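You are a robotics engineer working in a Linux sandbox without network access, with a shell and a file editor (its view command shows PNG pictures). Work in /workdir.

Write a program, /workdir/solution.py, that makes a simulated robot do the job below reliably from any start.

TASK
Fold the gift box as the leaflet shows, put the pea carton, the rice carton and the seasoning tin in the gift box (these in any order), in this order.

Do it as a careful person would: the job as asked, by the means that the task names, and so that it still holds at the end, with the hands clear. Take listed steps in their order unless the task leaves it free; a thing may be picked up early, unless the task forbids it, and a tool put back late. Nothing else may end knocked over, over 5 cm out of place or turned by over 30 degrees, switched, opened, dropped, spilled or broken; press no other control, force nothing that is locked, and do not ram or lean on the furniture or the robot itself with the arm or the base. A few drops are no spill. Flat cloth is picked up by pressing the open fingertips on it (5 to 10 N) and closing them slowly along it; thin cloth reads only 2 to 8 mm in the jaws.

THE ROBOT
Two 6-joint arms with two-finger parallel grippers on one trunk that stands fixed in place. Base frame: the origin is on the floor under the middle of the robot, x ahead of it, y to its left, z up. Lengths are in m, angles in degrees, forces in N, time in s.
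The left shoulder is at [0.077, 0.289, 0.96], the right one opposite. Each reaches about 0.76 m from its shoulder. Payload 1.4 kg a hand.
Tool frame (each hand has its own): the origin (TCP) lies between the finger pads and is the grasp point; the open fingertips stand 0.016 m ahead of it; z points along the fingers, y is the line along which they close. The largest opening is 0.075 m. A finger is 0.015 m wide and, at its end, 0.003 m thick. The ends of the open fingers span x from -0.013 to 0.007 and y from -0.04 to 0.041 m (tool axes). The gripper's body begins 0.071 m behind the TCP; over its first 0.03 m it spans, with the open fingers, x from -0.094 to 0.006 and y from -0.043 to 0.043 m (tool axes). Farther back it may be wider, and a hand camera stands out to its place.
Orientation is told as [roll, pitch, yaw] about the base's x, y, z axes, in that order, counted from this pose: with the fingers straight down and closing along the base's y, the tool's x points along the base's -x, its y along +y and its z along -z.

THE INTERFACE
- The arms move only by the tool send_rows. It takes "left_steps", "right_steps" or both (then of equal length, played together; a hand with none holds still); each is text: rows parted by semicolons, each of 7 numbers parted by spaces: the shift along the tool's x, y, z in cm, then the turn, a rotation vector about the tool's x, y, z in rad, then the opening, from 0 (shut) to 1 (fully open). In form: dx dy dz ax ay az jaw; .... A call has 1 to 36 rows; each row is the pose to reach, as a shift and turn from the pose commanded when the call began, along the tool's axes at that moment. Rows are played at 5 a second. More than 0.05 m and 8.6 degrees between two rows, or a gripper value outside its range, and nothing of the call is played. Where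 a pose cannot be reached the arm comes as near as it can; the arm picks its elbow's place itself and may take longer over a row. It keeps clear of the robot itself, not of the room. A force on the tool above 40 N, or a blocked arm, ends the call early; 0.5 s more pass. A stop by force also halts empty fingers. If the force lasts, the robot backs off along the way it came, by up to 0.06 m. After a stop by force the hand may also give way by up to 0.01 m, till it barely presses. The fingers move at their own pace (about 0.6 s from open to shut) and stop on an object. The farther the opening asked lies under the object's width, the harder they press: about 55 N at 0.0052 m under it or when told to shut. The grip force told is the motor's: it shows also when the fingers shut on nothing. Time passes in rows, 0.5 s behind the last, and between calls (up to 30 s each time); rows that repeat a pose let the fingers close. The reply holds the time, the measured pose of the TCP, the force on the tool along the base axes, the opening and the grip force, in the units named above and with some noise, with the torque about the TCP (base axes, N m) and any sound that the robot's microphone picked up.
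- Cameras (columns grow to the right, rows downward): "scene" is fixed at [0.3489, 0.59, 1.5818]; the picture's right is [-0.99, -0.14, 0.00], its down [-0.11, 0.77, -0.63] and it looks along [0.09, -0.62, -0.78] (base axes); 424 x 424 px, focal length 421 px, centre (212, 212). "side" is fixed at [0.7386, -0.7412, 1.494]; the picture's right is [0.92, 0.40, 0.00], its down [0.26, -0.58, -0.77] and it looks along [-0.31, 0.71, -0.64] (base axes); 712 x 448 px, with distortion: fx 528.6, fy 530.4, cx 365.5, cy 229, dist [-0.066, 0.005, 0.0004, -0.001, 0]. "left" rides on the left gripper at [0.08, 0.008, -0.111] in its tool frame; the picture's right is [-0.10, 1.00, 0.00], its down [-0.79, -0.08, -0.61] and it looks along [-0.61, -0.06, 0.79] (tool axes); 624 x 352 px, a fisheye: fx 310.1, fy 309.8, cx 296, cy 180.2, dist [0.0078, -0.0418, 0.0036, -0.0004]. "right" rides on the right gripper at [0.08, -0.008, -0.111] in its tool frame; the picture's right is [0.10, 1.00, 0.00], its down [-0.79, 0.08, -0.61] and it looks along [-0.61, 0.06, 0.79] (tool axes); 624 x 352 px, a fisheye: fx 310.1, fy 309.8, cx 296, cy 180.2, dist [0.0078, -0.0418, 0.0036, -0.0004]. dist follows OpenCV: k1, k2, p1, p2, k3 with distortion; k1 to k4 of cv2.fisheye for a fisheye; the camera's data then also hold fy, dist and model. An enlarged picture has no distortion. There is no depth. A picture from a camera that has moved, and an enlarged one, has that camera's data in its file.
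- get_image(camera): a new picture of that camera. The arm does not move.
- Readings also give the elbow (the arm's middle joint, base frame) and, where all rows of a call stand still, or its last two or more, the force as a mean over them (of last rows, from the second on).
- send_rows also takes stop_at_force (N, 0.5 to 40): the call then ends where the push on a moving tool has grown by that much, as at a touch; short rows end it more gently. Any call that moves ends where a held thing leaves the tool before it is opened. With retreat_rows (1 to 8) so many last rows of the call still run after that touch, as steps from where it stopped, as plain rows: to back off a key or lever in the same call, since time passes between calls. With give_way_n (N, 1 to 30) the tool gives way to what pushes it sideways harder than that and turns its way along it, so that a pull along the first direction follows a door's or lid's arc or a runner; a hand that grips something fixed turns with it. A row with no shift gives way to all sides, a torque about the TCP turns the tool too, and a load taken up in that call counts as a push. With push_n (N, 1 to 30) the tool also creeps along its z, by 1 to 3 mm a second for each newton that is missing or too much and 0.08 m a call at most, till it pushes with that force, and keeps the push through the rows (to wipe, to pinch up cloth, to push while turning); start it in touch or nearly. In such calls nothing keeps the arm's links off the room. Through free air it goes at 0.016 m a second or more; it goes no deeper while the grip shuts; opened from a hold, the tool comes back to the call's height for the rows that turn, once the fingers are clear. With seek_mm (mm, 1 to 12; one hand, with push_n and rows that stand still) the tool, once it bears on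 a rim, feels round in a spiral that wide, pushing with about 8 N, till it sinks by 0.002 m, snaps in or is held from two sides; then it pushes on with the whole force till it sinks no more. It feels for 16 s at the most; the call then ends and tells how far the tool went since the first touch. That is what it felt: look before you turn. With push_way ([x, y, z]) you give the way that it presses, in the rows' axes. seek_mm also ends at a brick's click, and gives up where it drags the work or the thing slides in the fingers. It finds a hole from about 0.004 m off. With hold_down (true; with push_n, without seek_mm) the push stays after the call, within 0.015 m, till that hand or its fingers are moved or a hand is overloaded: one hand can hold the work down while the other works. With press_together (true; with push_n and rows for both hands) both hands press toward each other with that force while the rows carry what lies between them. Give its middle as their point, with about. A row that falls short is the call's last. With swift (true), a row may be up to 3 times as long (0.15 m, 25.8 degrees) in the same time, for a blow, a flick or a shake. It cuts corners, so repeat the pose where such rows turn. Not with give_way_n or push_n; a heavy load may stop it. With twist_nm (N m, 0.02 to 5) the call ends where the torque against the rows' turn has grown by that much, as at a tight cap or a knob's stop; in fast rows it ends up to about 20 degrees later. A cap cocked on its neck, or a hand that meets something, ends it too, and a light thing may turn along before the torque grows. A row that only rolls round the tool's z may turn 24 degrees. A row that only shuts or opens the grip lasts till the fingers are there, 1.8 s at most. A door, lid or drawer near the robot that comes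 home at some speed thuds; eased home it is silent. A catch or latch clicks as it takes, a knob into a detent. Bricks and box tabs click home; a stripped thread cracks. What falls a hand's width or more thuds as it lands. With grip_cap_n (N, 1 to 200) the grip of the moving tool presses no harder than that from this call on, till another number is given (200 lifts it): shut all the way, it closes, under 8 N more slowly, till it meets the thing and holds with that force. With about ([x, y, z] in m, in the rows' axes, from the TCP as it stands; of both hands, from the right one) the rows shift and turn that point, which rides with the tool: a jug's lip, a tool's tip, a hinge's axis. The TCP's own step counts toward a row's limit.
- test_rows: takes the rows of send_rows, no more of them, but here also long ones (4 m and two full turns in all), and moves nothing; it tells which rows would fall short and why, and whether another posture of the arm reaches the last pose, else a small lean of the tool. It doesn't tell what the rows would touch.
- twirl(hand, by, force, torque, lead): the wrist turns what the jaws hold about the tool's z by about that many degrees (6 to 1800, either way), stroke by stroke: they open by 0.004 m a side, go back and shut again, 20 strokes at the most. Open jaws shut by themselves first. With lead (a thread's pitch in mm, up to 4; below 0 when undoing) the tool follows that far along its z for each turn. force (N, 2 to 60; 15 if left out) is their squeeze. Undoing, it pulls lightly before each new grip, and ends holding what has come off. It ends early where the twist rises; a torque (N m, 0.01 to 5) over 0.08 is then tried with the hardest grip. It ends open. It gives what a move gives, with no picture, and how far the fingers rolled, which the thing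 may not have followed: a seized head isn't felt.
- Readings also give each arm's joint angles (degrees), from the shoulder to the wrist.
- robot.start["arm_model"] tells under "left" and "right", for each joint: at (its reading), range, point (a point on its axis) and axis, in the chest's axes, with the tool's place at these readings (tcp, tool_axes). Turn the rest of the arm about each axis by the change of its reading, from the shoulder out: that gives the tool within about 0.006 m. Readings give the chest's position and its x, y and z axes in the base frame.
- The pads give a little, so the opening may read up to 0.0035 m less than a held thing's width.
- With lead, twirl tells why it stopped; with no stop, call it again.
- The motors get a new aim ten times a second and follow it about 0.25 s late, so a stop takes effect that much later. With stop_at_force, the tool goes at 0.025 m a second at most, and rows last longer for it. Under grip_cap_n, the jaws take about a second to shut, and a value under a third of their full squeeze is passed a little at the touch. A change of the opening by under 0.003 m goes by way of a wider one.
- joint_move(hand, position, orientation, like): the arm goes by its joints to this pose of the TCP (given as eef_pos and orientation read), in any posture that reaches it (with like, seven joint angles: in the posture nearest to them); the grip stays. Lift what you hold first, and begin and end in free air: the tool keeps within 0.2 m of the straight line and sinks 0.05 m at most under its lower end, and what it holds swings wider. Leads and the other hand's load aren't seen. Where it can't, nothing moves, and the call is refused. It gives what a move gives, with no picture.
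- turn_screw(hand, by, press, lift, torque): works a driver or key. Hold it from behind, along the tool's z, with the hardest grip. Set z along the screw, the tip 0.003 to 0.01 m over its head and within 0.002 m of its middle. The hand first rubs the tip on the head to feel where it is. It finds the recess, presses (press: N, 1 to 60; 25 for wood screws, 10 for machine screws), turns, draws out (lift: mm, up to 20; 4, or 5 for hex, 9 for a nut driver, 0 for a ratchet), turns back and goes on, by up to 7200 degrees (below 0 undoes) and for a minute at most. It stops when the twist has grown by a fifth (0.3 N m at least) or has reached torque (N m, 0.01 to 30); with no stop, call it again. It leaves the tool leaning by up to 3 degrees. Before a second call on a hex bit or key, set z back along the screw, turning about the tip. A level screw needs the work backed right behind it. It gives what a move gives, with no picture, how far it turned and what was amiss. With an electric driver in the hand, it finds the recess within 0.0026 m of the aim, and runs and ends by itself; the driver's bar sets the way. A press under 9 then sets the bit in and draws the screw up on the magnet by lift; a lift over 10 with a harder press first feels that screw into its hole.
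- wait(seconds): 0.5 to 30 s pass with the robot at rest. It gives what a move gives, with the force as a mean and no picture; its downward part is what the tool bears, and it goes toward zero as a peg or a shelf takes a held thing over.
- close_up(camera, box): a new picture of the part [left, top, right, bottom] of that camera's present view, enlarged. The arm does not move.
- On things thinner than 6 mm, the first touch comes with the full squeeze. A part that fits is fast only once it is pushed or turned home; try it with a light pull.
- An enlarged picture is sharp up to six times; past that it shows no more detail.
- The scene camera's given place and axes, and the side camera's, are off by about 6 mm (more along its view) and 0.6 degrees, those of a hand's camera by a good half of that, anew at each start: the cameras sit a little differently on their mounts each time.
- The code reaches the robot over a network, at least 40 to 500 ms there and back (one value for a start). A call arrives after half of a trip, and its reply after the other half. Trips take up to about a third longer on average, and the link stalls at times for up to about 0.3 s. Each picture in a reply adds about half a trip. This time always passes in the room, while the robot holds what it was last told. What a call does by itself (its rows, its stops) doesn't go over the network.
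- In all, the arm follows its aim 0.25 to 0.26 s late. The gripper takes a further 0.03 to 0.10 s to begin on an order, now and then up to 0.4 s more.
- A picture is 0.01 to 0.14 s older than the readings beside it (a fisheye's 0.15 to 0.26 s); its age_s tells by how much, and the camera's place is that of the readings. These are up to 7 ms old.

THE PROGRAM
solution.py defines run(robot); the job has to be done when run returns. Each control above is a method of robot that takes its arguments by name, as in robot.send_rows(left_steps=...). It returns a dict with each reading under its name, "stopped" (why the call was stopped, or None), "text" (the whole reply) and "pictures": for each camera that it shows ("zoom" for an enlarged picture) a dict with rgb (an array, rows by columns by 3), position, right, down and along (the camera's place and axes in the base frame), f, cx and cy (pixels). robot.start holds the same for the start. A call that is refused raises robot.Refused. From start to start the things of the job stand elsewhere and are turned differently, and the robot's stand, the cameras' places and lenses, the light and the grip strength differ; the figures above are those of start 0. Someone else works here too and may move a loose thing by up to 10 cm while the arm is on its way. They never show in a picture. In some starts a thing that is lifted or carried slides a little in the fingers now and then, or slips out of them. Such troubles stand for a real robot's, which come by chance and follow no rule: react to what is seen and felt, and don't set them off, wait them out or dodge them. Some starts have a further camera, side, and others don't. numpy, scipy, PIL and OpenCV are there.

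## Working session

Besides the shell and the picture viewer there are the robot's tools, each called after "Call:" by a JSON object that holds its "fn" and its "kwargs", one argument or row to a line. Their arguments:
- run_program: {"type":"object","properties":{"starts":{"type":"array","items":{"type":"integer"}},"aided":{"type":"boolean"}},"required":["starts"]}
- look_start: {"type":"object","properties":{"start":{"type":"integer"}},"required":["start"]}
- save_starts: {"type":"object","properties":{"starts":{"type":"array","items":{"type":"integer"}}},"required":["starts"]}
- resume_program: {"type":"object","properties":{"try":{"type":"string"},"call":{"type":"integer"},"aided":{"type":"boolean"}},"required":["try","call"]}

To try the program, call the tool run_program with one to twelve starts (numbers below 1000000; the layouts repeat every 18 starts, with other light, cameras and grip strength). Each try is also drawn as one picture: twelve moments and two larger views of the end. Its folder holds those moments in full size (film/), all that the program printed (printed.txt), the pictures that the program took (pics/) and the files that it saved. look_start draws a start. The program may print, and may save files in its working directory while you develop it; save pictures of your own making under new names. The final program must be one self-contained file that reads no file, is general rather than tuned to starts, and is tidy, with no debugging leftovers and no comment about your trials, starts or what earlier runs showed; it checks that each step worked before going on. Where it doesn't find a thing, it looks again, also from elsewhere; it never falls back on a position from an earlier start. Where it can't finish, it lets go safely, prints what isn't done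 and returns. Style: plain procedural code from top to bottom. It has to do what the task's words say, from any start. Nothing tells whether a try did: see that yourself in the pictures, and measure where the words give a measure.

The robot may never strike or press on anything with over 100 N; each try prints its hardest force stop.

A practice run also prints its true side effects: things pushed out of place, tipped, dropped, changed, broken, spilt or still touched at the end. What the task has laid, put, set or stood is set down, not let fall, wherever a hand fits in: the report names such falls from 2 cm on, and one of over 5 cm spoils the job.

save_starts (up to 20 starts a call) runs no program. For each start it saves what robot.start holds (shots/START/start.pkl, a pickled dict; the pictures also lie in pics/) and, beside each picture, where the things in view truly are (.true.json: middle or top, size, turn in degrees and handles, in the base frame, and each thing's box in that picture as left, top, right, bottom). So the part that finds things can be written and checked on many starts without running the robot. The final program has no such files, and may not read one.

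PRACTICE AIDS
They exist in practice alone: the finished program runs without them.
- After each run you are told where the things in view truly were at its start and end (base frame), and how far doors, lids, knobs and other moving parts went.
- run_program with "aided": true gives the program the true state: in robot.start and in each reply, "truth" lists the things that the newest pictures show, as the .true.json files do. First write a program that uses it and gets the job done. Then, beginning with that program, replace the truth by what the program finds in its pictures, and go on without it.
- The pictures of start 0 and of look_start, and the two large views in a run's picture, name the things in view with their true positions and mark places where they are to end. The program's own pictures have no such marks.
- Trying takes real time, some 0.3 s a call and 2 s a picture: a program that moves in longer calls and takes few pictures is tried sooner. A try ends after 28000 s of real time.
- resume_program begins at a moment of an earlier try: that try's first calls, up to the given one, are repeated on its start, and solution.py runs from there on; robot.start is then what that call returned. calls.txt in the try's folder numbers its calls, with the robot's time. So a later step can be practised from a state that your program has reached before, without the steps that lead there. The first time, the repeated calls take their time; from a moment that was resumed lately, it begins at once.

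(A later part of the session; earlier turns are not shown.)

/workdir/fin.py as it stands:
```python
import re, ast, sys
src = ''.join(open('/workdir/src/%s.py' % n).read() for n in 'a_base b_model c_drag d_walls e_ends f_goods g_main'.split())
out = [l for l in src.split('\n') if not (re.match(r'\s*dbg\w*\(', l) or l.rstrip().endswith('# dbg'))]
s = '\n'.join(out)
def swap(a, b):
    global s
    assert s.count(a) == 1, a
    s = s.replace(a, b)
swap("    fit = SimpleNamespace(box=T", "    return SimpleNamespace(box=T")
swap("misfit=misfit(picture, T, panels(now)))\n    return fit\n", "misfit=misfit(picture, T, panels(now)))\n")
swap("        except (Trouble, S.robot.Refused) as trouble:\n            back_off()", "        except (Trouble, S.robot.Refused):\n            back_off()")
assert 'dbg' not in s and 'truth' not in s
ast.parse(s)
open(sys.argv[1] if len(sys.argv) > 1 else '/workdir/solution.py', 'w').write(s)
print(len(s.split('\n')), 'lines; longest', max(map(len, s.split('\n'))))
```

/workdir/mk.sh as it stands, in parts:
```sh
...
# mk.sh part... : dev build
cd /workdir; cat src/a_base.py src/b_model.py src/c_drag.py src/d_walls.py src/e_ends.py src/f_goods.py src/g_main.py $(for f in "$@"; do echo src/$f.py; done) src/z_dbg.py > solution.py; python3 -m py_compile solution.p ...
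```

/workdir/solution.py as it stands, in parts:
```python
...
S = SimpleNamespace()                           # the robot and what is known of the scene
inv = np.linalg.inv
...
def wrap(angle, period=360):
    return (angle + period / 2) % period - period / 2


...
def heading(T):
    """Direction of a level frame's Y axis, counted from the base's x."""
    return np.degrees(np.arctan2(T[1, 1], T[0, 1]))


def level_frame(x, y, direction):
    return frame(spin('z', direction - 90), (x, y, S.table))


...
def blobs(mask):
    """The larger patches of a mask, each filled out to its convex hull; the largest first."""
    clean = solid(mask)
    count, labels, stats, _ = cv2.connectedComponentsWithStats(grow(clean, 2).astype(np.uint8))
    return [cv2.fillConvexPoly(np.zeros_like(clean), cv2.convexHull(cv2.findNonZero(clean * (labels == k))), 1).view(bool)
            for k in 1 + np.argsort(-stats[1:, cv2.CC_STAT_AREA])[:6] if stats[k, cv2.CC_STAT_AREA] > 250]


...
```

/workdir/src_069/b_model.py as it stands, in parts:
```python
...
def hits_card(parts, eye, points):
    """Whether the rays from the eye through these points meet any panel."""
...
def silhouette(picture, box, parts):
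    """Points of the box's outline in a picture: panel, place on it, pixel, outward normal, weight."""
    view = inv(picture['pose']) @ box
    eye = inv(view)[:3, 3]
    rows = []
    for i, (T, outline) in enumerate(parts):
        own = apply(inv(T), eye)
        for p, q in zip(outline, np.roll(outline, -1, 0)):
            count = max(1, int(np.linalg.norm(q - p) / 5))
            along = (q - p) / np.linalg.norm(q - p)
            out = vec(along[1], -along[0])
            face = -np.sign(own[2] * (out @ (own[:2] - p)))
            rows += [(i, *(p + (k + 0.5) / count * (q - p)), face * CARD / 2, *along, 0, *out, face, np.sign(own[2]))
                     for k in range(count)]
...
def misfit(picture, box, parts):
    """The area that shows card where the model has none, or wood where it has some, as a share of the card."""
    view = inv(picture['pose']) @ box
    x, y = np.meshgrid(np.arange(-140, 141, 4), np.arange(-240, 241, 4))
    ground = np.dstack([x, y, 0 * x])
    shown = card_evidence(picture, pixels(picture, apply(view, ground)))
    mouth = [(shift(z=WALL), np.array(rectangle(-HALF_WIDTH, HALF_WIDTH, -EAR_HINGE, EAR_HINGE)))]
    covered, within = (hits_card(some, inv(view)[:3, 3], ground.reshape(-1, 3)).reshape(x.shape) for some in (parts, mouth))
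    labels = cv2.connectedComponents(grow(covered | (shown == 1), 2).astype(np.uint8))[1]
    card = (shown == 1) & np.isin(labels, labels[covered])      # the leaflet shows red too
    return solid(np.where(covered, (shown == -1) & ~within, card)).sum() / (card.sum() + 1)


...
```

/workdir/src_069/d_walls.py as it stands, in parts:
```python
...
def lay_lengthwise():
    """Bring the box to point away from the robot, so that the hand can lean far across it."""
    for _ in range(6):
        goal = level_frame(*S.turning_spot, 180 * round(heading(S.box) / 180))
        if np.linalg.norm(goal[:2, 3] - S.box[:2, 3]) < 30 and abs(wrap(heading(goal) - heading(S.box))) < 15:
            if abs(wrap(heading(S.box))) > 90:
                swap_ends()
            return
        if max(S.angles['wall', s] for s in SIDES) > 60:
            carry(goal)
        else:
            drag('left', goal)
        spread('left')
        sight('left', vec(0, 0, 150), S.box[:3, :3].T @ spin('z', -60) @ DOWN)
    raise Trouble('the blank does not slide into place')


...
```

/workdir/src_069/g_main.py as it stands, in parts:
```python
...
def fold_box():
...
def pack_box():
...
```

```bash
cd /workdir; python3 - <<'E'
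def sub(f, a, b, n=1):
    s = open('src/'+f).read(); assert s.count(a) == n, (f, a, s.count(a)); open('src/'+f, 'w').write(s.replace(a, b))
sub('d_walls.py', '''    for _ in range(6):
        goal = level_frame(*S.turning_spot, 180 * round(heading(S.box) / 180))
        if np.linalg.norm(goal[:2, 3] - S.box[:2, 3]) < 30 and abs(wrap(heading(goal) - heading(S.box))) < 15:
''', '''    for leeway in (19, 15, 15, 15, 17, 19):     # a box that lies about right is left alone
        goal = level_frame(*S.turning_spot, 180 * round(heading(S.box) / 180))
        if max(np.linalg.norm(goal[:2, 3] - S.box[:2, 3]) / 2, abs(wrap(heading(goal) - heading(S.box)))) < leeway:
''')
sub('b_model.py', '''    covered, within = (hits_card(some, inv(view)[:3, 3], ground.reshape(-1, 3)).reshape(x.shape) for some in (parts, mouth))
''', '''    eye = inv(view)[:3, 3]
    covered, within = (hits_card(some, eye, ground.reshape(-1, 3)).reshape(x.shape) for some in (parts, mouth))
''')
E
python3 fin.py; python3 - <<'E'
import ast
src = open('/workdir/solution.py').read(); t = ast.parse(src)
loads = {n.id for n in ast.walk(t) if isinstance(n, ast.Name) and isinstance(n.ctx, ast.Load)}
for n in t.body:
    if isinstance(n, ast.FunctionDef):
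        if n.name not in loads and n.name != 'run': print('unused function', n.name)
        L = {m.id for m in ast.walk(n) if isinstance(m, ast.Name) and isinstance(m.ctx, ast.Load)}
        St = {m.id for m in ast.walk(n) if isinstance(m, ast.Name) and isinstance(m.ctx, ast.Store)} | {a.arg for a in n.args.args}
        if St - L - {'_'}: print(n.name, 'unused', St - L - {'_'})
    elif isinstance(n, ast.Assign):
        for m in ast.walk(n):
            if isinstance(m, ast.Name) and isinstance(m.ctx, ast.Store) and m.id not in loads: print('unused const', m.id)
import builtins
defined = set(dir(builtins)) | {m.id for m in ast.walk(t) if isinstance(m, ast.Name) and isinstance(m.ctx, ast.Store)} | {m.name for m in ast.walk(t) if isinstance(m, (ast.FunctionDef, ast.ClassDef))} | {m.arg for m in ast.walk(t) if isinstance(m, ast.arg)} | {'np', 'cv2', 'Rotation', 'SimpleNamespace', 'suppress', 'trouble'}
print('undefined', loads - defined)
A = {}
for m in ast.walk(t):
    if isinstance(m, ast.Attribute) and isinstance(m.value, ast.Name) and m.value.id == 'S': A.setdefault(m.attr, set()).add(type(m.ctx).__name__)
print({k: v for k, v in A.items() if len(v) < 2})
E
grep -n "#" solution.py | grep -v -- "-----" | cut -c1-150; grep -n "print\|open(" solution.py; sed -n '/^def back_off/,$p' solution.py
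```

```text
1456 lines; longest 122
blobs unused {'count'}
undefined set()
{}
14:OPEN = 75.0                                     # widest opening of the jaws
15:TIP = np.array([0.0, 0.0, 16.0])                # between the fingertips, in the tool frame
17:DOWN = np.diag([-1.0, 1.0, -1.0])               # tool axes at roll = pitch = yaw = 0
18:JOINTS = [0, 1, 3, 4, 5, 6]                     # the joints that move, of the seven that are read
19:STIFFNESS = np.array([80, 80, 80, 10, 10, 10])  # of those joints, N m / rad
21:S = SimpleNamespace()                           # the robot and what is known of the scene
304:WOOD = np.array([0.2, -0.33])                   # the table's tint in white light
380:        wait(0.6)       # a picture is older than its readings, so the arm has to stand still
493:    local[:, 2] = rows[:, 10] * CARD / 2        # the cut edges are brown: the red ends on the near face
551:    traced = len(np.unique(matched // 7, axis=0))       # edges that show on top of each other count once
565:    card = (shown == 1) & np.isin(labels, labels[covered])      # the leaflet shows red too
797:    for leeway in (19, 15, 15, 15, 17, 19):     # a box that lies about right is left alone
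903:        lean = -4 if free_walls() else -1       # a wall leaning inward would bar the end's top strip
952:        move(hand, swung(90, vec(-5 * s, 0, -2)), step=6, rest=2)       # the ear draws its wall upright again
1120:        release()       # a held wall would keep its ear up against the top strip
1136:            (420, -300, 200, 70), (340, 60, 170, 100)]      # x, y, height and yaw of the right hand
1197:    if TIN in S.goods:      # where the tin is expected, less will do
1236:SLOTS = {PEAS: -58, RICE: 58, TIN: 0}           # along the box; the cartons lie across it
1237:PADS = TIP - vec(3, 0, 6)                       # the point of the tool that comes to a thing's middle
1266:    if name == TIN:     # the fingers go down best across the box, clear of the cartons
1455:        print('Stopped: %s. Not done: %s.' % (trouble, ', '.join(undone)))
def back_off():
    """Let go and lift both hands clear."""
    S.holding = False
    for hand in HANDS:
        relax(hand)
        spread(hand, np.clip(opening(hand) + 12, 30, OPEN))
        if measured(hand)[2, 3] < S.table + 150:
            move(hand, S.aim[hand] @ shift(z=-50), shift(z=50) @ S.aim[hand] @ shift(z=-50))
    for hand in HANDS:
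        with suppress(Trouble):
            park(hand)


def attempt(step, *arguments, tries=4):
    """Do a step; where it fails, back off and begin it again."""
    for tries_left in reversed(range(tries)):
        try:
            return step(*arguments)
        except (Trouble, S.robot.Refused):
            back_off()
            if not tries_left:
                raise


def fold_box():
    attempt(survey_table)
    survey_goods(GOODS)
    park('right')
    S.bench = clear_pose(max(345, S.table_edge + 105), 235, 88)
    attempt(raise_wall, 1, 156)
    attempt(raise_wall, -1, 140)
    for _ in SIDES:
        swap_ends()
        release()
        attempt(fold_ears)
    attempt(close_end)
    swap_ends()
    attempt(close_end)
    S.folded = True


def pack_box():
    S.lookouts = LOOKOUTS
    survey_goods(GOODS)
    park('right')
    attempt(carry, clear_pose(max(350, S.table_edge + 120), 70, 145))
    park('left')
    for _ in range(4):
        for name in GOODS:
            if name not in S.packed and (name in S.goods or survey_goods([name])):
                try:
                    attempt(pack, name, tries=2)
                except (Trouble, S.robot.Refused):
                    del S.goods[name]
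        S.packed = attempt(check_packed)
        if len(S.packed) == len(GOODS):
            return
    raise Trouble('not everything could be put in the box')


def run(robot):
    begin(robot)
    try:
        fold_box()
        pack_box()
        park('right')
    except (Trouble, robot.Refused) as trouble:
        back_off()
        undone = ['the folding of the box'] * (not S.folded) + ['the ' + name for name in GOODS if name not in S.packed]
        print('Stopped: %s. Not done: %s.' % (trouble, ', '.join(undone)))
```

```bash
cd /workdir; sed -i 's/    count, labels, stats, _ = cv2.connectedComponentsWithStats/    _, labels, stats, _ = cv2.connectedComponentsWithStats/' src/f_goods.py; python3 - <<'E'
def sub(f, a, b, n=1):
    s = open('src/'+f).read(); assert s.count(a) == n, (f, a, s.count(a)); open('src/'+f, 'w').write(s.replace(a, b))
sub('g_main.py', "def fold_box():\n", 'def fold_box():\n    """In the leaflet\'s order: the long walls, the four ears, the two ends. The first wall is bent deepest."""\n')
sub('g_main.py', "def pack_box():\n", 'def pack_box():\n    """Bring the box near the goods and set them in, till all three are seen lying there."""\n')
E
python3 fin.py; cp solution.py final_070.py; md5sum solution.py
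```

```text
1458 lines; longest 122
fd18c9f4efc997c55369885c2de1dd58  solution.py
```

Call:
{"fn": "run_program", "kwargs": {
  "starts": [73,74,75,76,77,78,79,80,81,82]
}}

```text
start 73: the program ran to its end; ended at 766 s after 451 calls; force stops 0; side effects: none; picture: runs/070_start73/film.png
truly, at the start (base frame, m): gift box middle [0.365, 0.141, 0.741], turned -52.0 degrees; pea carton middle [0.45, -0.229, 0.772], turned 82.0 degrees; gift box inside top [0.368, 0.143, 0.743], turned -52.0 degrees; rice carton middle [0.533, -0.241, 0.772], turned 82.0 degrees; seasoning tin middle [0.475, -0.349, 0.772], turned -8.0 degrees; gift box front wall middle [0.289, 0.083, 0.741], turned to 0.0 degrees (shut 90.0, open 0.0); gift box right front ear middle [0.376, -0.028, 0.741], turned to 0.0 degrees (shut 90.0, open 0.0); gift box left front ear middle [0.205, 0.195, 0.741], turned to 0.0 degrees (shut 90.0, open 0.0); gift box right outer wall middle [0.45, 0.03, 0.741], turned to 0.0 degrees (shut 90.0, open 0.0); gift box left outer wall middle [0.28, 0.252, 0.741], turned to 0.0 degrees (shut 90.0, open 0.0); gift box right wall top middle [0.469, 0.006, 0.741], turned to 0.0 degrees (shut 90.0, open 0.0); gift box left wall top middle [0.261, 0.276, 0.741], turned to 0.0 degrees (shut 90.0, open 0.0); gift box back wall middle [0.441, 0.199, 0.741], turned to 0.0 degrees (shut 90.0, open 0.0); gift box right inner wall middle [0.487, -0.017, 0.741], turned to 0.0 degrees (shut 90.0, open 0.0); gift box left inner wall middle [0.244, 0.299, 0.741], turned to 0.0 degrees (shut 90.0, open 0.0); gift box right back ear middle [0.526, 0.087, 0.741], turned to 0.0 degrees (shut 90.0, open 0.0)
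truly, at the end (base frame, m): gift box middle [0.349, 0.074, 0.741], turned -34.0 degrees; pea carton middle [0.401, 0.042, 0.765], turned 55.0 degrees; gift box inside top [0.351, 0.077, 0.743], turned -34.0 degrees; rice carton middle [0.303, 0.112, 0.765], turned 54.0 degrees; seasoning tin middle [0.356, 0.07, 0.765], turned -117.0 degrees; maple board middle [0.485, -0.282, 0.745], turned -8.0 degrees; gift box left back ear middle [0.279, 0.167, 0.767], turned to 89.6 degrees (shut 90.0, open 0.0); gift box left wall top middle [0.257, 0.136, 0.795], turned to 87.9 degrees (shut 90.0, open 0.0); gift box right front ear middle [0.419, -0.019, 0.767], turned to 89.6 degrees (shut 90.0, open 0.0); gift box left outer wall middle [0.254, 0.138, 0.768], turned to 89.5 degrees (shut 90.0, open 0.0); gift box back wall middle [0.387, 0.131, 0.768], turned to 90.2 degrees (shut 90.0, open 0.0); gift box left inner wall middle [0.26, 0.134, 0.769], turned to 91.3 degrees (shut 90.0, open 0.0); gift box front wall middle [0.31, 0.017, 0.768], turned to 90.0 degrees (shut 90.0, open 0.0); gift box right wall top middle [0.44, 0.013, 0.795], turned to 88.0 degrees (shut 90.0, open 0.0); gift box right outer wall middle [0.443, 0.011, 0.768], turned to 89.5 degrees (shut 90.0, open 0.0); gift box right inner wall middle [0.437, 0.015, 0.769], turned to 91.2 degrees (shut 90.0, open 0.0)
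truly, parts that move: gift box front wall turns from 90 (shut) to 0 (open) degrees: 0 at the start, 0 to 152 on the way, 90 at the end; gift box right front ear turns from 90 (shut) to 0 (open) degrees: 0 at the start, -50.7 to 152.5 on the way, 89.6 at the end; gift box left front ear turns from 90 (shut) to 0 (open) degrees: 0 at the start, -42.1 to 147.5 on the way, 89.6 at the end; gift box right outer wall turns from 90 (shut) to 0 (open) degrees: 0 at the start, 0 to 90.5 on the way, 89.5 at the end; gift box left outer wall turns from 90 (shut) to 0 (open) degrees: 0 at the start, 0 to 90.5 on the way, 89.5 at the end; gift box right wall top turns from 90 (shut) to 0 (open) degrees: 0 at the start, 0 to 99.7 on the way, 88 at the end; gift box left wall top turns from 90 (shut) to 0 (open) degrees: 0 at the start, -0.2 to 99.7 on the way, 87.9 at the end; gift box back wall turns from 90 (shut) to 0 (open) degrees: 0 at the start, 0 to 139.5 on the way, 90.2 at the end

start 74: the program ran to its end; ended at 701 s after 449 calls; force stops 0; side effects: none; picture: runs/070_start74/film.png
truly, at the start (base frame, m): gift box middle [0.415, 0.25, 0.741], turned 74.0 degrees; pea carton middle [0.499, -0.177, 0.772], turned -56.0 degrees; gift box inside top [0.411, 0.251, 0.743], turned 74.0 degrees; rice carton middle [0.429, -0.224, 0.772], turned -56.0 degrees; seasoning tin middle [0.399, -0.104, 0.772], turned -146.0 degrees; gift box left back ear middle [0.285, 0.141, 0.741], turned to 0.0 degrees (shut 90.0, open 0.0); gift box back wall middle [0.323, 0.276, 0.741], turned to 0.0 degrees (shut 90.0, open 0.0); gift box left outer wall middle [0.376, 0.115, 0.741], turned to 0.0 degrees (shut 90.0, open 0.0); gift box left wall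 top middle [0.368, 0.086, 0.741], turned to 0.0 degrees (shut 90.0, open 0.0); gift box left inner wall middle [0.36, 0.058, 0.741], turned to 0.0 degrees (shut 90.0, open 0.0); gift box left front ear middle [0.466, 0.088, 0.741], turned to 0.0 degrees (shut 90.0, open 0.0); gift box front wall middle [0.507, 0.223, 0.741], turned to 0.0 degrees (shut 90.0, open 0.0); gift box right back ear middle [0.364, 0.411, 0.741], turned to 0.0 degrees (shut 90.0, open 0.0); maple board middle [0.437, -0.161, 0.745], turned -146.0 degrees; gift box right outer wall middle [0.454, 0.384, 0.741], turned to 0.0 degrees (shut 90.0, open 0.0); gift box right wall top middle [0.462, 0.413, 0.741], turned to 0.0 degrees (shut 90.0, open 0.0)
truly, at the end (base frame, m): gift box middle [0.343, 0.115, 0.741], turned -37.0 degrees; pea carton middle [0.388, 0.073, 0.765], turned 54.0 degrees; gift box inside top [0.346, 0.118, 0.743], turned -37.0 degrees; rice carton middle [0.288, 0.136, 0.765], turned 51.0 degrees; seasoning tin middle [0.346, 0.106, 0.765], turned 61.0 degrees; maple board middle [0.437, -0.161, 0.745], turned -146.0 degrees; gift box left back ear middle [0.279, 0.212, 0.767], turned to 89.6 degrees (shut 90.0, open 0.0); gift box left wall top middle [0.256, 0.182, 0.795], turned to 88.8 degrees (shut 90.0, open 0.0); gift box left outer wall middle [0.253, 0.184, 0.768], turned to 89.5 degrees (shut 90.0, open 0.0); gift box left inner wall middle [0.259, 0.18, 0.769], turned to 90.4 degrees (shut 90.0, open 0.0); gift box back wall middle [0.385, 0.17, 0.768], turned to 90.3 degrees (shut 90.0, open 0.0); gift box left front ear middle [0.233, 0.152, 0.766], turned to 89.6 degrees (shut 90.0, open 0.0); gift box right front ear middle [0.409, 0.019, 0.766],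 turned to 89.6 degrees (shut 90.0, open 0.0); gift box right wall top middle [0.431, 0.049, 0.795], turned to 88.4 degrees (shut 90.0, open 0.0); gift box front wall middle [0.302, 0.061, 0.768], turned to 91.4 degrees (shut 90.0, open 0.0); gift box right outer wall middle [0.434, 0.047, 0.768], turned to 89.5 degrees (shut 90.0, open 0.0)
truly, parts that move: gift box left back ear turns from 90 (shut) to 0 (open) degrees: 0 at the start, -6.2 to 156.1 on the way, 89.6 at the end; gift box back wall turns from 90 (shut) to 0 (open) degrees: 0 at the start, 0 to 139 on the way, 90.3 at the end; gift box left outer wall turns from 90 (shut) to 0 (open) degrees: 0 at the start, 0 to 90.5 on the way, 89.5 at the end; gift box left wall top turns from 90 (shut) to 0 (open) degrees: 0 at the start, -0.1 to 99.7 on the way, 88.8 at the end; gift box left inner wall turns from 90 (shut) to 0 (open) degrees: 0 at the start, -0.1 to 111.6 on the way, 90.4 at the end; gift box left front ear turns from 90 (shut) to 0 (open) degrees: 0 at the start, -48.3 to 146.6 on the way, 89.6 at the end; gift box front wall turns from 90 (shut) to 0 (open) degrees: 0 at the start, -0.1 to 153.5 on the way, 91.4 at the end; gift box right back ear turns from 90 (shut) to 0 (open) degrees: 0 at the start, -6.2 to 156.2 on the way, 89.6 at the end

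start 75: the program ran to its end; ended at 636 s after 435 calls; force stops 0; side effects: none; picture: runs/070_start75/film.png
truly, at the start (base frame, m): gift box middle [0.391, 0.289, 0.741], turned 118.0 degrees; pea carton middle [0.395, -0.123, 0.772], turned 123.0 degrees; gift box inside top [0.388, 0.287, 0.743], turned 118.0 degrees; rice carton middle [0.465, -0.077, 0.772], turned 123.0 degrees; seasoning tin middle [0.494, -0.197, 0.772], turned 33.0 degrees; gift box back wall middle [0.306, 0.244, 0.741], turned to 0.0 degrees (shut 90.0, open 0.0); gift box left back ear middle [0.373, 0.12, 0.741], turned to 0.0 degrees (shut 90.0, open 0.0); gift box left outer wall middle [0.456, 0.165, 0.741], turned to 0.0 degrees (shut 90.0, open 0.0); gift box left wall top middle [0.47, 0.138, 0.741], turned to 0.0 degrees (shut 90.0, open 0.0); gift box right back ear middle [0.242, 0.37, 0.741], turned to 0.0 degrees (shut 90.0, open 0.0); gift box left inner wall middle [0.483, 0.112, 0.741], turned to 0.0 degrees (shut 90.0, open 0.0); gift box right outer wall middle [0.326, 0.413, 0.741], turned to 0.0 degrees (shut 90.0, open 0.0); gift box front wall middle [0.476, 0.333, 0.741], turned to 0.0 degrees (shut 90.0, open 0.0); gift box left front ear middle [0.54, 0.208, 0.741], turned to 0.0 degrees (shut 90.0, open 0.0); gift box right wall top middle [0.312, 0.439, 0.741], turned to 0.0 degrees (shut 90.0, open 0.0); maple board middle [0.457, -0.14, 0.745], turned 33.0 degrees
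truly, at the end (base frame, m): gift box middle [0.345, 0.126, 0.741], turned 149.0 degrees; pea carton middle [0.394, 0.091, 0.765], turned -121.0 degrees; gift box inside top [0.343, 0.123, 0.743], turned 149.0 degrees; rice carton middle [0.295, 0.157, 0.765], turned -121.0 degrees; seasoning tin middle [0.353, 0.123, 0.765], turned 82.0 degrees; gift box right front ear middle [0.271, 0.216, 0.767], turned to 89.6 degrees (shut 90.0, open 0.0); maple board middle [0.457, -0.14, 0.745], turned 33.0 degrees; gift box right wall top middle [0.251, 0.183, 0.795], turned to 87.2 degrees (shut 90.0, open 0.0); gift box front wall middle [0.381, 0.185, 0.768], turned to 89.9 degrees (shut 90.0, open 0.0); gift box right outer wall middle [0.248, 0.185, 0.768], turned to 89.5 degrees (shut 90.0, open 0.0); gift box right inner wall middle [0.254, 0.181, 0.769], turned to 92.1 degrees (shut 90.0, open 0.0); gift box right back ear middle [0.231, 0.15, 0.768], turned to 89.6 degrees (shut 90.0, open 0.0); gift box left front ear middle [0.46, 0.102, 0.767], turned to 89.6 degrees (shut 90.0, open 0.0); gift box left back ear middle [0.42, 0.036, 0.768], turned to 89.6 degrees (shut 90.0, open 0.0); gift box left wall top middle [0.44, 0.069, 0.795], turned to 87.2 degrees (shut 90.0, open 0.0); gift box back wall middle [0.309, 0.067, 0.768], turned to 88.4 degrees (shut 90.0, open 0.0)
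truly, parts that move: gift box back wall turns from 90 (shut) to 0 (open) degrees: 0 at the start, 0 to 153.4 on the way, 88.4 at the end; gift box left back ear turns from 90 (shut) to 0 (open) degrees: 0 at the start, -47.9 to 144.6 on the way, 89.6 at the end; gift box left outer wall turns from 90 (shut) to 0 (open) degrees: 0 at the start, 0 to 90.6 on the way, 89.5 at the end; gift box left wall top turns from 90 (shut) to 0 (open) degrees: 0 at the start, -0.1 to 99.2 on the way, 87.2 at the end; gift box right back ear turns from 90 (shut) to 0 (open) degrees: 0 at the start, -47.9 to 147.5 on the way, 89.6 at the end; gift box left inner wall turns from 90 (shut) to 0 (open) degrees: 0 at the start, -0.1 to 109.8 on the way, 92 at the end; gift box right outer wall turns from 90 (shut) to 0 (open) degrees: 0 at the start, -1.8 to 90.6 on the way, 89.5 at the end; gift box front wall turns from 90 (shut) to 0 (open) degrees: 0 at the start, -0.2 to 141.2 on the way, 89.9 at the end

start 76: the program ran to its end; ended at 721 s after 440 calls; force stops 0; side effects: none; picture: runs/070_start76/film.png
truly, at the start (base frame, m): gift box middle [0.367, 0.31, 0.741], turned -110.0 degrees; pea carton middle [0.379, -0.203, 0.772], turned -59.0 degrees; gift box inside top [0.371, 0.309, 0.743], turned -110.0 degrees; rice carton middle [0.307, -0.246, 0.772], turned -59.0 degrees; seasoning tin middle [0.284, -0.124, 0.772], turned -149.0 degrees; gift box right outer wall middle [0.319, 0.179, 0.741], turned to 0.0 degrees (shut 90.0, open 0.0); gift box right wall top middle [0.309, 0.151, 0.741], turned to 0.0 degrees (shut 90.0, open 0.0); gift box right back ear middle [0.407, 0.146, 0.741], turned to 0.0 degrees (shut 90.0, open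 0.0); gift box right inner wall middle [0.299, 0.123, 0.741], turned to 0.0 degrees (shut 90.0, open 0.0); gift box right front ear middle [0.23, 0.21, 0.741], turned to 0.0 degrees (shut 90.0, open 0.0); gift box back wall middle [0.457, 0.278, 0.741], turned to 0.0 degrees (shut 90.0, open 0.0); gift box front wall middle [0.277, 0.343, 0.741], turned to 0.0 degrees (shut 90.0, open 0.0); maple board middle [0.319, -0.183, 0.745], turned -149.0 degrees; gift box left outer wall middle [0.415, 0.442, 0.741], turned to 0.0 degrees (shut 90.0, open 0.0); gift box left back ear middle [0.503, 0.411, 0.741], turned to 0.0 degrees (shut 90.0, open 0.0); gift box left front ear middle [0.326, 0.475, 0.741], turned to 0.0 degrees (shut 90.0, open 0.0)
truly, at the end (base frame, m): gift box middle [0.347, 0.081, 0.741], turned 143.0 degrees; pea carton middle [0.398, 0.045, 0.765], turned 54.0 degrees; gift box inside top [0.344, 0.078, 0.743], turned 143.0 degrees; rice carton middle [0.307, 0.115, 0.765], turned 54.0 degrees; seasoning tin middle [0.343, 0.081, 0.765], turned 63.0 degrees; maple board middle [0.319, -0.183, 0.745], turned -149.0 degrees; gift box right front ear middle [0.281, 0.177, 0.766], turned to 89.6 degrees (shut 90.0, open 0.0); gift box right wall top middle [0.258, 0.147, 0.794], turned to 92.9 degrees (shut 90.0, open 0.0); gift box right outer wall middle [0.256, 0.149, 0.768], turned to 89.5 degrees (shut 90.0, open 0.0); gift box right inner wall middle [0.261, 0.145, 0.768], turned to 86.3 degrees (shut 90.0, open 0.0); gift box left back ear middle [0.412, -0.016, 0.768], turned to 89.6 degrees (shut 90.0, open 0.0); gift box front wall middle [0.388, 0.136, 0.768], turned to 91.3 degrees (shut 90.0, open 0.0); gift box left wall top middle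 [0.435, 0.015, 0.795], turned to 88.0 degrees (shut 90.0, open 0.0); gift box back wall middle [0.305, 0.025, 0.768], turned to 88.0 degrees (shut 90.0, open 0.0); gift box right back ear middle [0.235, 0.116, 0.768], turned to 89.6 degrees (shut 90.0, open 0.0); gift box left outer wall middle [0.438, 0.014, 0.768], turned to 89.5 degrees (shut 90.0, open 0.0)
truly, parts that move: gift box right outer wall turns from 90 (shut) to 0 (open) degrees: 0 at the start, 0 to 90.5 on the way, 89.5 at the end; gift box right wall top turns from 90 (shut) to 0 (open) degrees: 0 at the start, -0.2 to 99.8 on the way, 92.9 at the end; gift box right back ear turns from 90 (shut) to 0 (open) degrees: 0 at the start, -58.4 to 147.6 on the way, 89.6 at the end; gift box right inner wall turns from 90 (shut) to 0 (open) degrees: 0 at the start, 0 to 109.5 on the way, 86.3 at the end; gift box right front ear turns from 90 (shut) to 0 (open) degrees: 0 at the start, -5.7 to 156.1 on the way, 89.6 at the end; gift box back wall turns from 90 (shut) to 0 (open) degrees: 0 at the start, 0 to 156.5 on the way, 88 at the end; gift box front wall turns from 90 (shut) to 0 (open) degrees: 0 at the start, 0 to 138.7 on the way, 91.3 at the end; gift box left outer wall turns from 90 (shut) to 0 (open) degrees: 0 at the start, 0 to 90.7 on the way, 89.5 at the end

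start 77: the program ran to its end; ended at 789 s after 519 calls; force stops 0; side effects: none; picture: runs/070_start77/film.png
truly, at the start (base frame, m): gift box middle [0.507, 0.171, 0.741], turned -94.0 degrees; pea carton middle [0.514, -0.19, 0.772], turned 3.0 degrees; gift box inside top [0.511, 0.171, 0.743], turned -94.0 degrees; rice carton middle [0.519, -0.274, 0.772], turned 3.0 degrees; seasoning tin middle [0.401, -0.238, 0.772], turned -87.0 degrees; gift box front wall middle [0.412, 0.178, 0.741], turned to 0.0 degrees (shut 90.0, open 0.0); gift box right front ear middle [0.404, 0.037, 0.741], turned to 0.0 degrees (shut 90.0, open 0.0); gift box left front ear middle [0.422, 0.318, 0.741], turned to 0.0 degrees (shut 90.0, open 0.0); gift box right outer wall middle [0.498, 0.032, 0.741], turned to 0.0 degrees (shut 90.0, open 0.0); gift box right wall top middle [0.496, 0.002, 0.741], turned to 0.0 degrees (shut 90.0, open 0.0); gift box right inner wall middle [0.494, -0.027, 0.741], turned to 0.0 degrees (shut 90.0, open 0.0); gift box left outer wall middle [0.516, 0.311, 0.741], turned to 0.0 degrees (shut 90.0, open 0.0); gift box left wall top middle [0.518, 0.341, 0.741], turned to 0.0 degrees (shut 90.0, open 0.0); gift box back wall middle [0.602, 0.165, 0.741], turned to 0.0 degrees (shut 90.0, open 0.0); gift box right back ear middle [0.592, 0.025, 0.741], turned to 0.0 degrees (shut 90.0, open 0.0); gift box left inner wall middle [0.52, 0.37, 0.741], turned to 0.0 degrees (shut 90.0, open 0.0)
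truly, at the end (base frame, m): gift box middle [0.408, 0.076, 0.741], turned 145.0 degrees; pea carton middle [0.457, 0.038, 0.765], turned 55.0 degrees; gift box inside top [0.406, 0.073, 0.743], turned 145.0 degrees; rice carton middle [0.362, 0.109, 0.765], turned 55.0 degrees; seasoning tin middle [0.419, 0.088, 0.765], turned 167.0 degrees; maple board middle [0.469, -0.235, 0.745], turned -87.0 degrees; gift box right front ear middle [0.34, 0.171, 0.767], turned to 89.6 degrees (shut 90.0, open 0.0); gift box right wall top middle [0.318, 0.14, 0.795], turned to 88.4 degrees (shut 90.0, open 0.0); gift box right outer wall middle [0.315, 0.142, 0.768], turned to 89.5 degrees (shut 90.0, open 0.0); gift box right inner wall middle [0.321, 0.137, 0.769], turned to 90.9 degrees (shut 90.0, open 0.0); gift box front wall middle [0.448, 0.132, 0.768], turned to 90.2 degrees (shut 90.0, open 0.0); gift box right back ear middle [0.296, 0.109, 0.767], turned to 89.6 degrees (shut 90.0, open 0.0); gift box left back ear middle [0.476, -0.018, 0.767], turned to 89.6 degrees (shut 90.0, open 0.0); gift box back wall middle [0.368, 0.02, 0.768], turned to 90.4 degrees (shut 90.0, open 0.0); gift box left wall top middle [0.498, 0.013, 0.795], turned to 89.3 degrees (shut 90.0, open 0.0); gift box left outer wall middle [0.501, 0.011, 0.768], turned to 89.5 degrees (shut 90.0, open 0.0)
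truly, parts that move: gift box front wall turns from 90 (shut) to 0 (open) degrees: 0 at the start, -0.1 to 139.2 on the way, 90.2 at the end; gift box right front ear turns from 90 (shut) to 0 (open) degrees: 0 at the start, -6.6 to 156.2 on the way, 89.6 at the end; gift box left front ear turns from 90 (shut) to 0 (open) degrees: 0 at the start, -6.6 to 147.5 on the way, 89.6 at the end; gift box right outer wall turns from 90 (shut) to 0 (open) degrees: 0 at the start, -1.9 to 90.5 on the way, 89.5 at the end; gift box right wall top turns from 90 (shut) to 0 (open) degrees: 0 at the start, 0 to 99.3 on the way, 88.4 at the end; gift box right inner wall turns from 90 (shut) to 0 (open) degrees: 0 at the start, 0 to 110.1 on the way, 90.9 at the end; gift box left outer wall turns from 90 (shut) to 0 (open) degrees: 0 at the start, -0.1 to 90.6 on the way, 89.5 at the end; gift box left wall top turns from 90 (shut) to 0 (open) degrees: 0 at the start, -0.1 to 97.9 on the way, 89.3 at the end

start 78: the program ran to its end; ended at 692 s after 460 calls; force stops 0; side effects: none; picture: runs/070_start78/film.png
truly, at the start (base frame, m): gift box middle [0.413, 0.098, 0.741], turned 82.0 degrees; pea carton middle [0.437, -0.361, 0.772], turned -174.0 degrees; gift box inside top [0.409, 0.098, 0.743], turned 82.0 degrees; rice carton middle [0.428, -0.278, 0.772], turned -174.0 degrees; seasoning tin middle [0.548, -0.307, 0.772], turned 96.0 degrees; gift box back wall middle [0.318, 0.111, 0.741], turned to 0.0 degrees (shut 90.0, open 0.0); gift box left back ear middle [0.3, -0.028, 0.741], turned to 0.0 degrees (shut 90.0, open 0.0); gift box left outer wall middle [0.393, -0.041, 0.741], turned to 0.0 degrees (shut 90.0, open 0.0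); gift box left wall top middle [0.389, -0.07, 0.741], turned to 0.0 degrees (shut 90.0, open 0.0); gift box left inner wall middle [0.385, -0.099, 0.741], turned to 0.0 degrees (shut 90.0, open 0.0); gift box right back ear middle [0.339, 0.25, 0.741], turned to 0.0 degrees (shut 90.0, open 0.0); gift box front wall middle [0.507, 0.084, 0.741], turned to 0.0 degrees (shut 90.0, open 0.0); gift box left front ear middle [0.486, -0.055, 0.741], turned to 0.0 degrees (shut 90.0, open 0.0); gift box right outer wall middle [0.432, 0.236, 0.741], turned to 0.0 degrees (shut 90.0, open 0.0); gift box right wall top middle [0.436, 0.266, 0.741], turned to 0.0 degrees (shut 90.0, open 0.0); gift box right inner wall middle [0.441, 0.295, 0.741], turned to 0.0 degrees (shut 90.0, open 0.0)
truly, at the end (base frame, m): gift box middle [0.348, 0.075, 0.741], turned -37.0 degrees; pea carton middle [0.398, 0.041, 0.765], turned -127.0 degrees; gift box inside top [0.351, 0.078, 0.743], turned -37.0 degrees; rice carton middle [0.301, 0.115, 0.765], turned -127.0 degrees; seasoning tin middle [0.34, 0.077, 0.765], turned 0.0 degrees; maple board middle [0.48, -0.314, 0.745], turned 96.0 degrees; gift box left back ear middle [0.284, 0.173, 0.767], turned to 89.6 degrees (shut 90.0, open 0.0); gift box left wall top middle [0.261, 0.142, 0.795], turned to 87.8 degrees (shut 90.0, open 0.0); gift box left outer wall middle [0.258, 0.144, 0.768], turned to 89.5 degrees (shut 90.0, open 0.0); gift box right front ear middle [0.413, -0.022, 0.767], turned to 89.6 degrees (shut 90.0, open 0.0); gift box left inner wall middle [0.264, 0.14, 0.769], turned to 91.4 degrees (shut 90.0, open 0.0); gift box back wall middle [0.39, 0.131, 0.768], turned to 88.9 degrees (shut 90.0, open 0.0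); gift box right wall top middle [0.436, 0.009, 0.795], turned to 87.4 degrees (shut 90.0, open 0.0); gift box front wall middle [0.307, 0.02, 0.768], turned to 90.2 degrees (shut 90.0, open 0.0); gift box right outer wall middle [0.439, 0.007, 0.768], turned to 89.5 degrees (shut 90.0, open 0.0); gift box right inner wall middle [0.433, 0.011, 0.769], turned to 91.8 degrees (shut 90.0, open 0.0)
truly, parts that move: gift box back wall turns from 90 (shut) to 0 (open) degrees: 0 at the start, 0 to 138.1 on the way, 88.9 at the end; gift box left back ear turns from 90 (shut) to 0 (open) degrees: 0 at the start, -4.7 to 155.2 on the way, 89.6 at the end; gift box left outer wall turns from 90 (shut) to 0 (open) degrees: 0 at the start, -0.1 to 90.7 on the way, 89.5 at the end; gift box left wall top turns from 90 (shut) to 0 (open) degrees: 0 at the start, 0 to 98.8 on the way, 87.8 at the end; gift box left inner wall turns from 90 (shut) to 0 (open) degrees: 0 at the start, 0 to 111.3 on the way, 91.4 at the end; gift box right back ear turns from 90 (shut) to 0 (open) degrees: 0 at the start, -4.7 to 161.6 on the way, 89.6 at the end; gift box front wall turns from 90 (shut) to 0 (open) degrees: 0 at the start, -0.1 to 157.4 on the way, 90.2 at the end; gift box left front ear turns from 90 (shut) to 0 (open) degrees: 0 at the start, -61.3 to 159.4 on the way, 89.6 at the end

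start 79: the program ran to its end; ended at 687 s after 420 calls; force stops 0; side effects: none; picture: runs/070_start79/film.png
truly, at the start (base frame, m): gift box middle [0.446, 0.097, 0.741], turned 69.0 degrees; pea carton middle [0.464, -0.302, 0.772], turned -176.0 degrees; gift box inside top [0.442, 0.098, 0.743], turned 69.0 degrees; rice carton middle [0.458, -0.219, 0.772], turned -176.0 degrees; seasoning tin middle [0.577, -0.252, 0.772], turned 94.0 degrees; gift box back wall middle [0.357, 0.132, 0.741], turned to 0.0 degrees (shut 90.0, open 0.0); gift box left back ear middle [0.307, 0.0, 0.741], turned to 0.0 degrees (shut 90.0, open 0.0); gift box left inner wall middle [0.374, -0.089, 0.741], turned to 0.0 degrees (shut 90.0, open 0.0); gift box left outer wall middle [0.395, -0.034, 0.741], turned to 0.0 degrees (shut 90.0, open 0.0); gift box left wall top middle [0.384, -0.061, 0.741], turned to 0.0 degrees (shut 90.0, open 0.0); gift box right back ear middle [0.409, 0.262, 0.741], turned to 0.0 degrees (shut 90.0, open 0.0); maple board middle [0.509, -0.257, 0.745], turned 94.0 degrees; gift box right outer wall middle [0.497, 0.227, 0.741], turned to 0.0 degrees (shut 90.0, open 0.0); gift box front wall middle [0.535, 0.062, 0.741], turned to 0.0 degrees (shut 90.0, open 0.0); gift box left front ear middle [0.483, -0.069, 0.741], turned to 0.0 degrees (shut 90.0, open 0.0); gift box right wall top middle [0.508, 0.255, 0.741], turned to 0.0 degrees (shut 90.0, open 0.0)
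truly, at the end (base frame, m): gift box middle [0.406, 0.073, 0.741], turned -35.0 degrees; pea carton middle [0.455, 0.039, 0.765], turned -124.0 degrees; gift box inside top [0.408, 0.077, 0.743], turned -35.0 degrees; rice carton middle [0.36, 0.108, 0.765], turned -125.0 degrees; seasoning tin middle [0.403, 0.075, 0.765], turned 65.0 degrees; maple board middle [0.509, -0.257, 0.745], turned 94.0 degrees; gift box left back ear middle [0.338, 0.169, 0.768], turned to 89.6 degrees (shut 90.0, open 0.0); gift box left wall top middle [0.315, 0.136, 0.795], turned to 90.1 degrees (shut 90.0, open 0.0); gift box left outer wall middle [0.313, 0.138, 0.768], turned to 89.4 degrees (shut 90.0, open 0.0); gift box left inner wall middle [0.319, 0.134, 0.768], turned to 89.2 degrees (shut 90.0, open 0.0); gift box right front ear middle [0.474, -0.021, 0.768], turned to 89.6 degrees (shut 90.0, open 0.0); gift box front wall middle [0.366, 0.016, 0.768], turned to 88.7 degrees (shut 90.0, open 0.0); gift box back wall middle [0.446, 0.131, 0.768], turned to 87.4 degrees (shut 90.0, open 0.0); gift box left front ear middle [0.293, 0.104, 0.768], turned to 89.6 degrees (shut 90.0, open 0.0); gift box right wall top middle [0.496, 0.01, 0.795], turned to 89.8 degrees (shut 90.0, open 0.0); gift box right outer wall middle [0.499, 0.008, 0.768], turned to 89.4 degrees (shut 90.0, open 0.0)
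truly, parts that move: gift box back wall turns from 90 (shut) to 0 (open) degrees: 0 at the start, -0.1 to 137.8 on the way, 87.4 at the end; gift box left back ear turns from 90 (shut) to 0 (open) degrees: 0 at the start, -4.4 to 155.5 on the way, 89.6 at the end; gift box left inner wall turns from 90 (shut) to 0 (open) degrees: 0 at the start, 0 to 109.1 on the way, 89.2 at the end; gift box left outer wall turns from 90 (shut) to 0 (open) degrees: 0 at the start, -1.9 to 90.6 on the way, 89.4 at the end; gift box left wall top turns from 90 (shut) to 0 (open) degrees: 0 at the start, 0 to 99.7 on the way, 90.1 at the end; gift box right back ear turns from 90 (shut) to 0 (open) degrees: 0 at the start, -4.4 to 149.5 on the way, 89.6 at the end; gift box right outer wall turns from 90 (shut) to 0 (open) degrees: 0 at the start, 0 to 90.6 on the way, 89.4 at the end; gift box front wall turns from 90 (shut) to 0 (open) degrees: 0 at the start, 0 to 158.3 on the way, 88.7 at the end

start 80: the program ran to its end; ended at 644 s after 442 calls; force stops 1, the hardest at 40 N; side effects: none; picture: runs/070_start80/film.png
truly, at the start (base frame, m): gift box middle [0.4, 0.224, 0.741], turned 118.0 degrees; pea carton middle [0.611, -0.22, 0.772], turned -55.0 degrees; gift box inside top [0.396, 0.222, 0.743], turned 118.0 degrees; rice carton middle [0.542, -0.268, 0.772], turned -55.0 degrees; seasoning tin middle [0.511, -0.149, 0.772], turned -145.0 degrees; gift box back wall middle [0.315, 0.18, 0.741], turned to 0.0 degrees (shut 90.0, open 0.0); gift box left back ear middle [0.382, 0.056, 0.741], turned to 0.0 degrees (shut 90.0, open 0.0); gift box left outer wall middle [0.465, 0.1, 0.741], turned to 0.0 degrees (shut 90.0, open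 0.0); gift box right back ear middle [0.251, 0.305, 0.741], turned to 0.0 degrees (shut 90.0, open 0.0); gift box left wall top middle [0.479, 0.074, 0.741], turned to 0.0 degrees (shut 90.0, open 0.0); gift box left inner wall middle [0.493, 0.048, 0.741], turned to 0.0 degrees (shut 90.0, open 0.0); gift box right outer wall middle [0.334, 0.348, 0.741], turned to 0.0 degrees (shut 90.0, open 0.0); gift box front wall middle [0.484, 0.269, 0.741], turned to 0.0 degrees (shut 90.0, open 0.0); gift box right wall top middle [0.32, 0.374, 0.741], turned to 0.0 degrees (shut 90.0, open 0.0); gift box left front ear middle [0.549, 0.144, 0.741], turned to 0.0 degrees (shut 90.0, open 0.0); gift box right inner wall middle [0.307, 0.4, 0.741], turned to 0.0 degrees (shut 90.0, open 0.0)
truly, at the end (base frame, m): gift box middle [0.346, 0.079, 0.741], turned 144.0 degrees; pea carton middle [0.395, 0.043, 0.765], turned 54.0 degrees; gift box inside top [0.343, 0.075, 0.743], turned 144.0 degrees; rice carton middle [0.301, 0.117, 0.765], turned 55.0 degrees; seasoning tin middle [0.348, 0.074, 0.765], turned 89.0 degrees; gift box right front ear middle [0.278, 0.174, 0.767], turned to 89.6 degrees (shut 90.0, open 0.0); maple board middle [0.55, -0.205, 0.745], turned -145.0 degrees; gift box right wall top middle [0.256, 0.143, 0.795], turned to 87.2 degrees (shut 90.0, open 0.0); gift box right outer wall middle [0.253, 0.145, 0.768], turned to 89.5 degrees (shut 90.0, open 0.0); gift box right inner wall middle [0.259, 0.141, 0.769], turned to 92.0 degrees (shut 90.0, open 0.0); gift box front wall middle [0.386, 0.135, 0.768], turned to 90.0 degrees (shut 90.0, open 0.0); gift box left back ear middle [0.413, -0.016, 0.767], turned to 89.6 degrees (shut 90.0,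 open 0.0); gift box left wall top middle [0.435, 0.015, 0.795], turned to 88.5 degrees (shut 90.0, open 0.0); gift box back wall middle [0.306, 0.023, 0.768], turned to 90.5 degrees (shut 90.0, open 0.0); gift box right back ear middle [0.234, 0.112, 0.767], turned to 89.6 degrees (shut 90.0, open 0.0); gift box left outer wall middle [0.438, 0.013, 0.768], turned to 89.5 degrees (shut 90.0, open 0.0)
truly, parts that move: gift box back wall turns from 90 (shut) to 0 (open) degrees: 0 at the start, 0 to 151.7 on the way, 90.5 at the end; gift box left back ear turns from 90 (shut) to 0 (open) degrees: 0 at the start, -49.8 to 151.4 on the way, 89.6 at the end; gift box left outer wall turns from 90 (shut) to 0 (open) degrees: 0 at the start, -0.1 to 90.5 on the way, 89.5 at the end; gift box right back ear turns from 90 (shut) to 0 (open) degrees: 0 at the start, -41.9 to 147.5 on the way, 89.6 at the end; gift box left wall top turns from 90 (shut) to 0 (open) degrees: 0 at the start, 0 to 99.5 on the way, 88.5 at the end; gift box left inner wall turns from 90 (shut) to 0 (open) degrees: 0 at the start, -0.1 to 109.9 on the way, 90.8 at the end; gift box right outer wall turns from 90 (shut) to 0 (open) degrees: 0 at the start, 0 to 90.5 on the way, 89.5 at the end; gift box front wall turns from 90 (shut) to 0 (open) degrees: 0 at the start, 0 to 139.4 on the way, 90 at the end

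start 81: the program ran to its end; ended at 677 s after 466 calls; force stops 2, the hardest at 40 N; side effects: none; picture: runs/070_start81/film.png
truly, at the start (base frame, m): gift box middle [0.386, 0.311, 0.741], turned 68.0 degrees; pea carton middle [0.518, -0.198, 0.772], turned 111.0 degrees; gift box inside top [0.382, 0.313, 0.743], turned 68.0 degrees; rice carton middle [0.596, -0.167, 0.772], turned 111.0 degrees; seasoning tin middle [0.599, -0.291, 0.772], turned 21.0 degrees; gift box left outer wall middle [0.333, 0.182, 0.741], turned to 0.0 degrees (shut 90.0, open 0.0); gift box left wall top middle [0.321, 0.154, 0.741], turned to 0.0 degrees (shut 90.0, open 0.0); gift box left inner wall middle [0.31, 0.127, 0.741], turned to 0.0 degrees (shut 90.0, open 0.0); gift box left front ear middle [0.42, 0.145, 0.741], turned to 0.0 degrees (shut 90.0, open 0.0); gift box left back ear middle [0.245, 0.217, 0.741], turned to 0.0 degrees (shut 90.0, open 0.0); gift box front wall middle [0.474, 0.275, 0.741], turned to 0.0 degrees (shut 90.0, open 0.0); gift box back wall middle [0.298, 0.348, 0.741], turned to 0.0 degrees (shut 90.0, open 0.0); gift box right outer wall middle [0.44, 0.441, 0.741], turned to 0.0 degrees (shut 90.0, open 0.0); gift box right front ear middle [0.527, 0.405, 0.741], turned to 0.0 degrees (shut 90.0, open 0.0); leaflet middle [0.692, 0.163, 0.873], turned -89.0 degrees; gift box right back ear middle [0.353, 0.477, 0.741], turned to 0.0 degrees (shut 90.0, open 0.0)
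truly, at the end (base frame, m): gift box middle [0.346, 0.081, 0.741], turned -34.0 degrees; pea carton middle [0.396, 0.046, 0.765], turned -124.0 degrees; gift box inside top [0.348, 0.084, 0.743], turned -34.0 degrees; rice carton middle [0.305, 0.113, 0.765], turned -123.0 degrees; seasoning tin middle [0.347, 0.084, 0.765], turned -5.0 degrees; gift box left back ear middle [0.275, 0.173, 0.767], turned to 89.6 degrees (shut 90.0, open 0.0); gift box left wall top middle [0.254, 0.142, 0.795], turned to 87.6 degrees (shut 90.0, open 0.0); maple board middle [0.575, -0.227, 0.745], turned 21.0 degrees; gift box back wall middle [0.384, 0.138, 0.768], turned to 90.2 degrees (shut 90.0, open 0.0); gift box left outer wall middle [0.251, 0.144, 0.768], turned to 89.5 degrees (shut 90.0, open 0.0); gift box left inner wall middle [0.257, 0.14, 0.769], turned to 91.6 degrees (shut 90.0, open 0.0); gift box right front ear middle [0.416, -0.013, 0.767], turned to 89.6 degrees (shut 90.0, open 0.0); gift box front wall middle [0.307, 0.023, 0.768], turned to 89.1 degrees (shut 90.0, open 0.0); gift box right wall top middle [0.437, 0.019, 0.795], turned to 87.4 degrees (shut 90.0, open 0.0); gift box right outer wall middle [0.44, 0.018, 0.768], turned to 89.5 degrees (shut 90.0, open 0.0); gift box right inner wall middle [0.434, 0.022, 0.769], turned to 91.8 degrees (shut 90.0, open 0.0)
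truly, parts that move: gift box left outer wall turns from 90 (shut) to 0 (open) degrees: 0 at the start, -0.1 to 90.6 on the way, 89.5 at the end; gift box left wall top turns from 90 (shut) to 0 (open) degrees: 0 at the start, -0.1 to 99.5 on the way, 87.6 at the end; gift box left inner wall turns from 90 (shut) to 0 (open) degrees: 0 at the start, 0 to 106.8 on the way, 91.6 at the end; gift box left front ear turns from 90 (shut) to 0 (open) degrees: 0 at the start, -52.4 to 146.3 on the way, 89.6 at the end; gift box left back ear turns from 90 (shut) to 0 (open) degrees: 0 at the start, -5.2 to 153.5 on the way, 89.6 at the end; gift box front wall turns from 90 (shut) to 0 (open) degrees: 0 at the start, -0.3 to 154.6 on the way, 89.1 at the end; gift box back wall turns from 90 (shut) to 0 (open) degrees: 0 at the start, 0 to 138.3 on the way, 90.2 at the end; gift box right outer wall turns from 90 (shut) to 0 (open) degrees: 0 at the start, 0 to 90.6 on the way, 89.5 at the end

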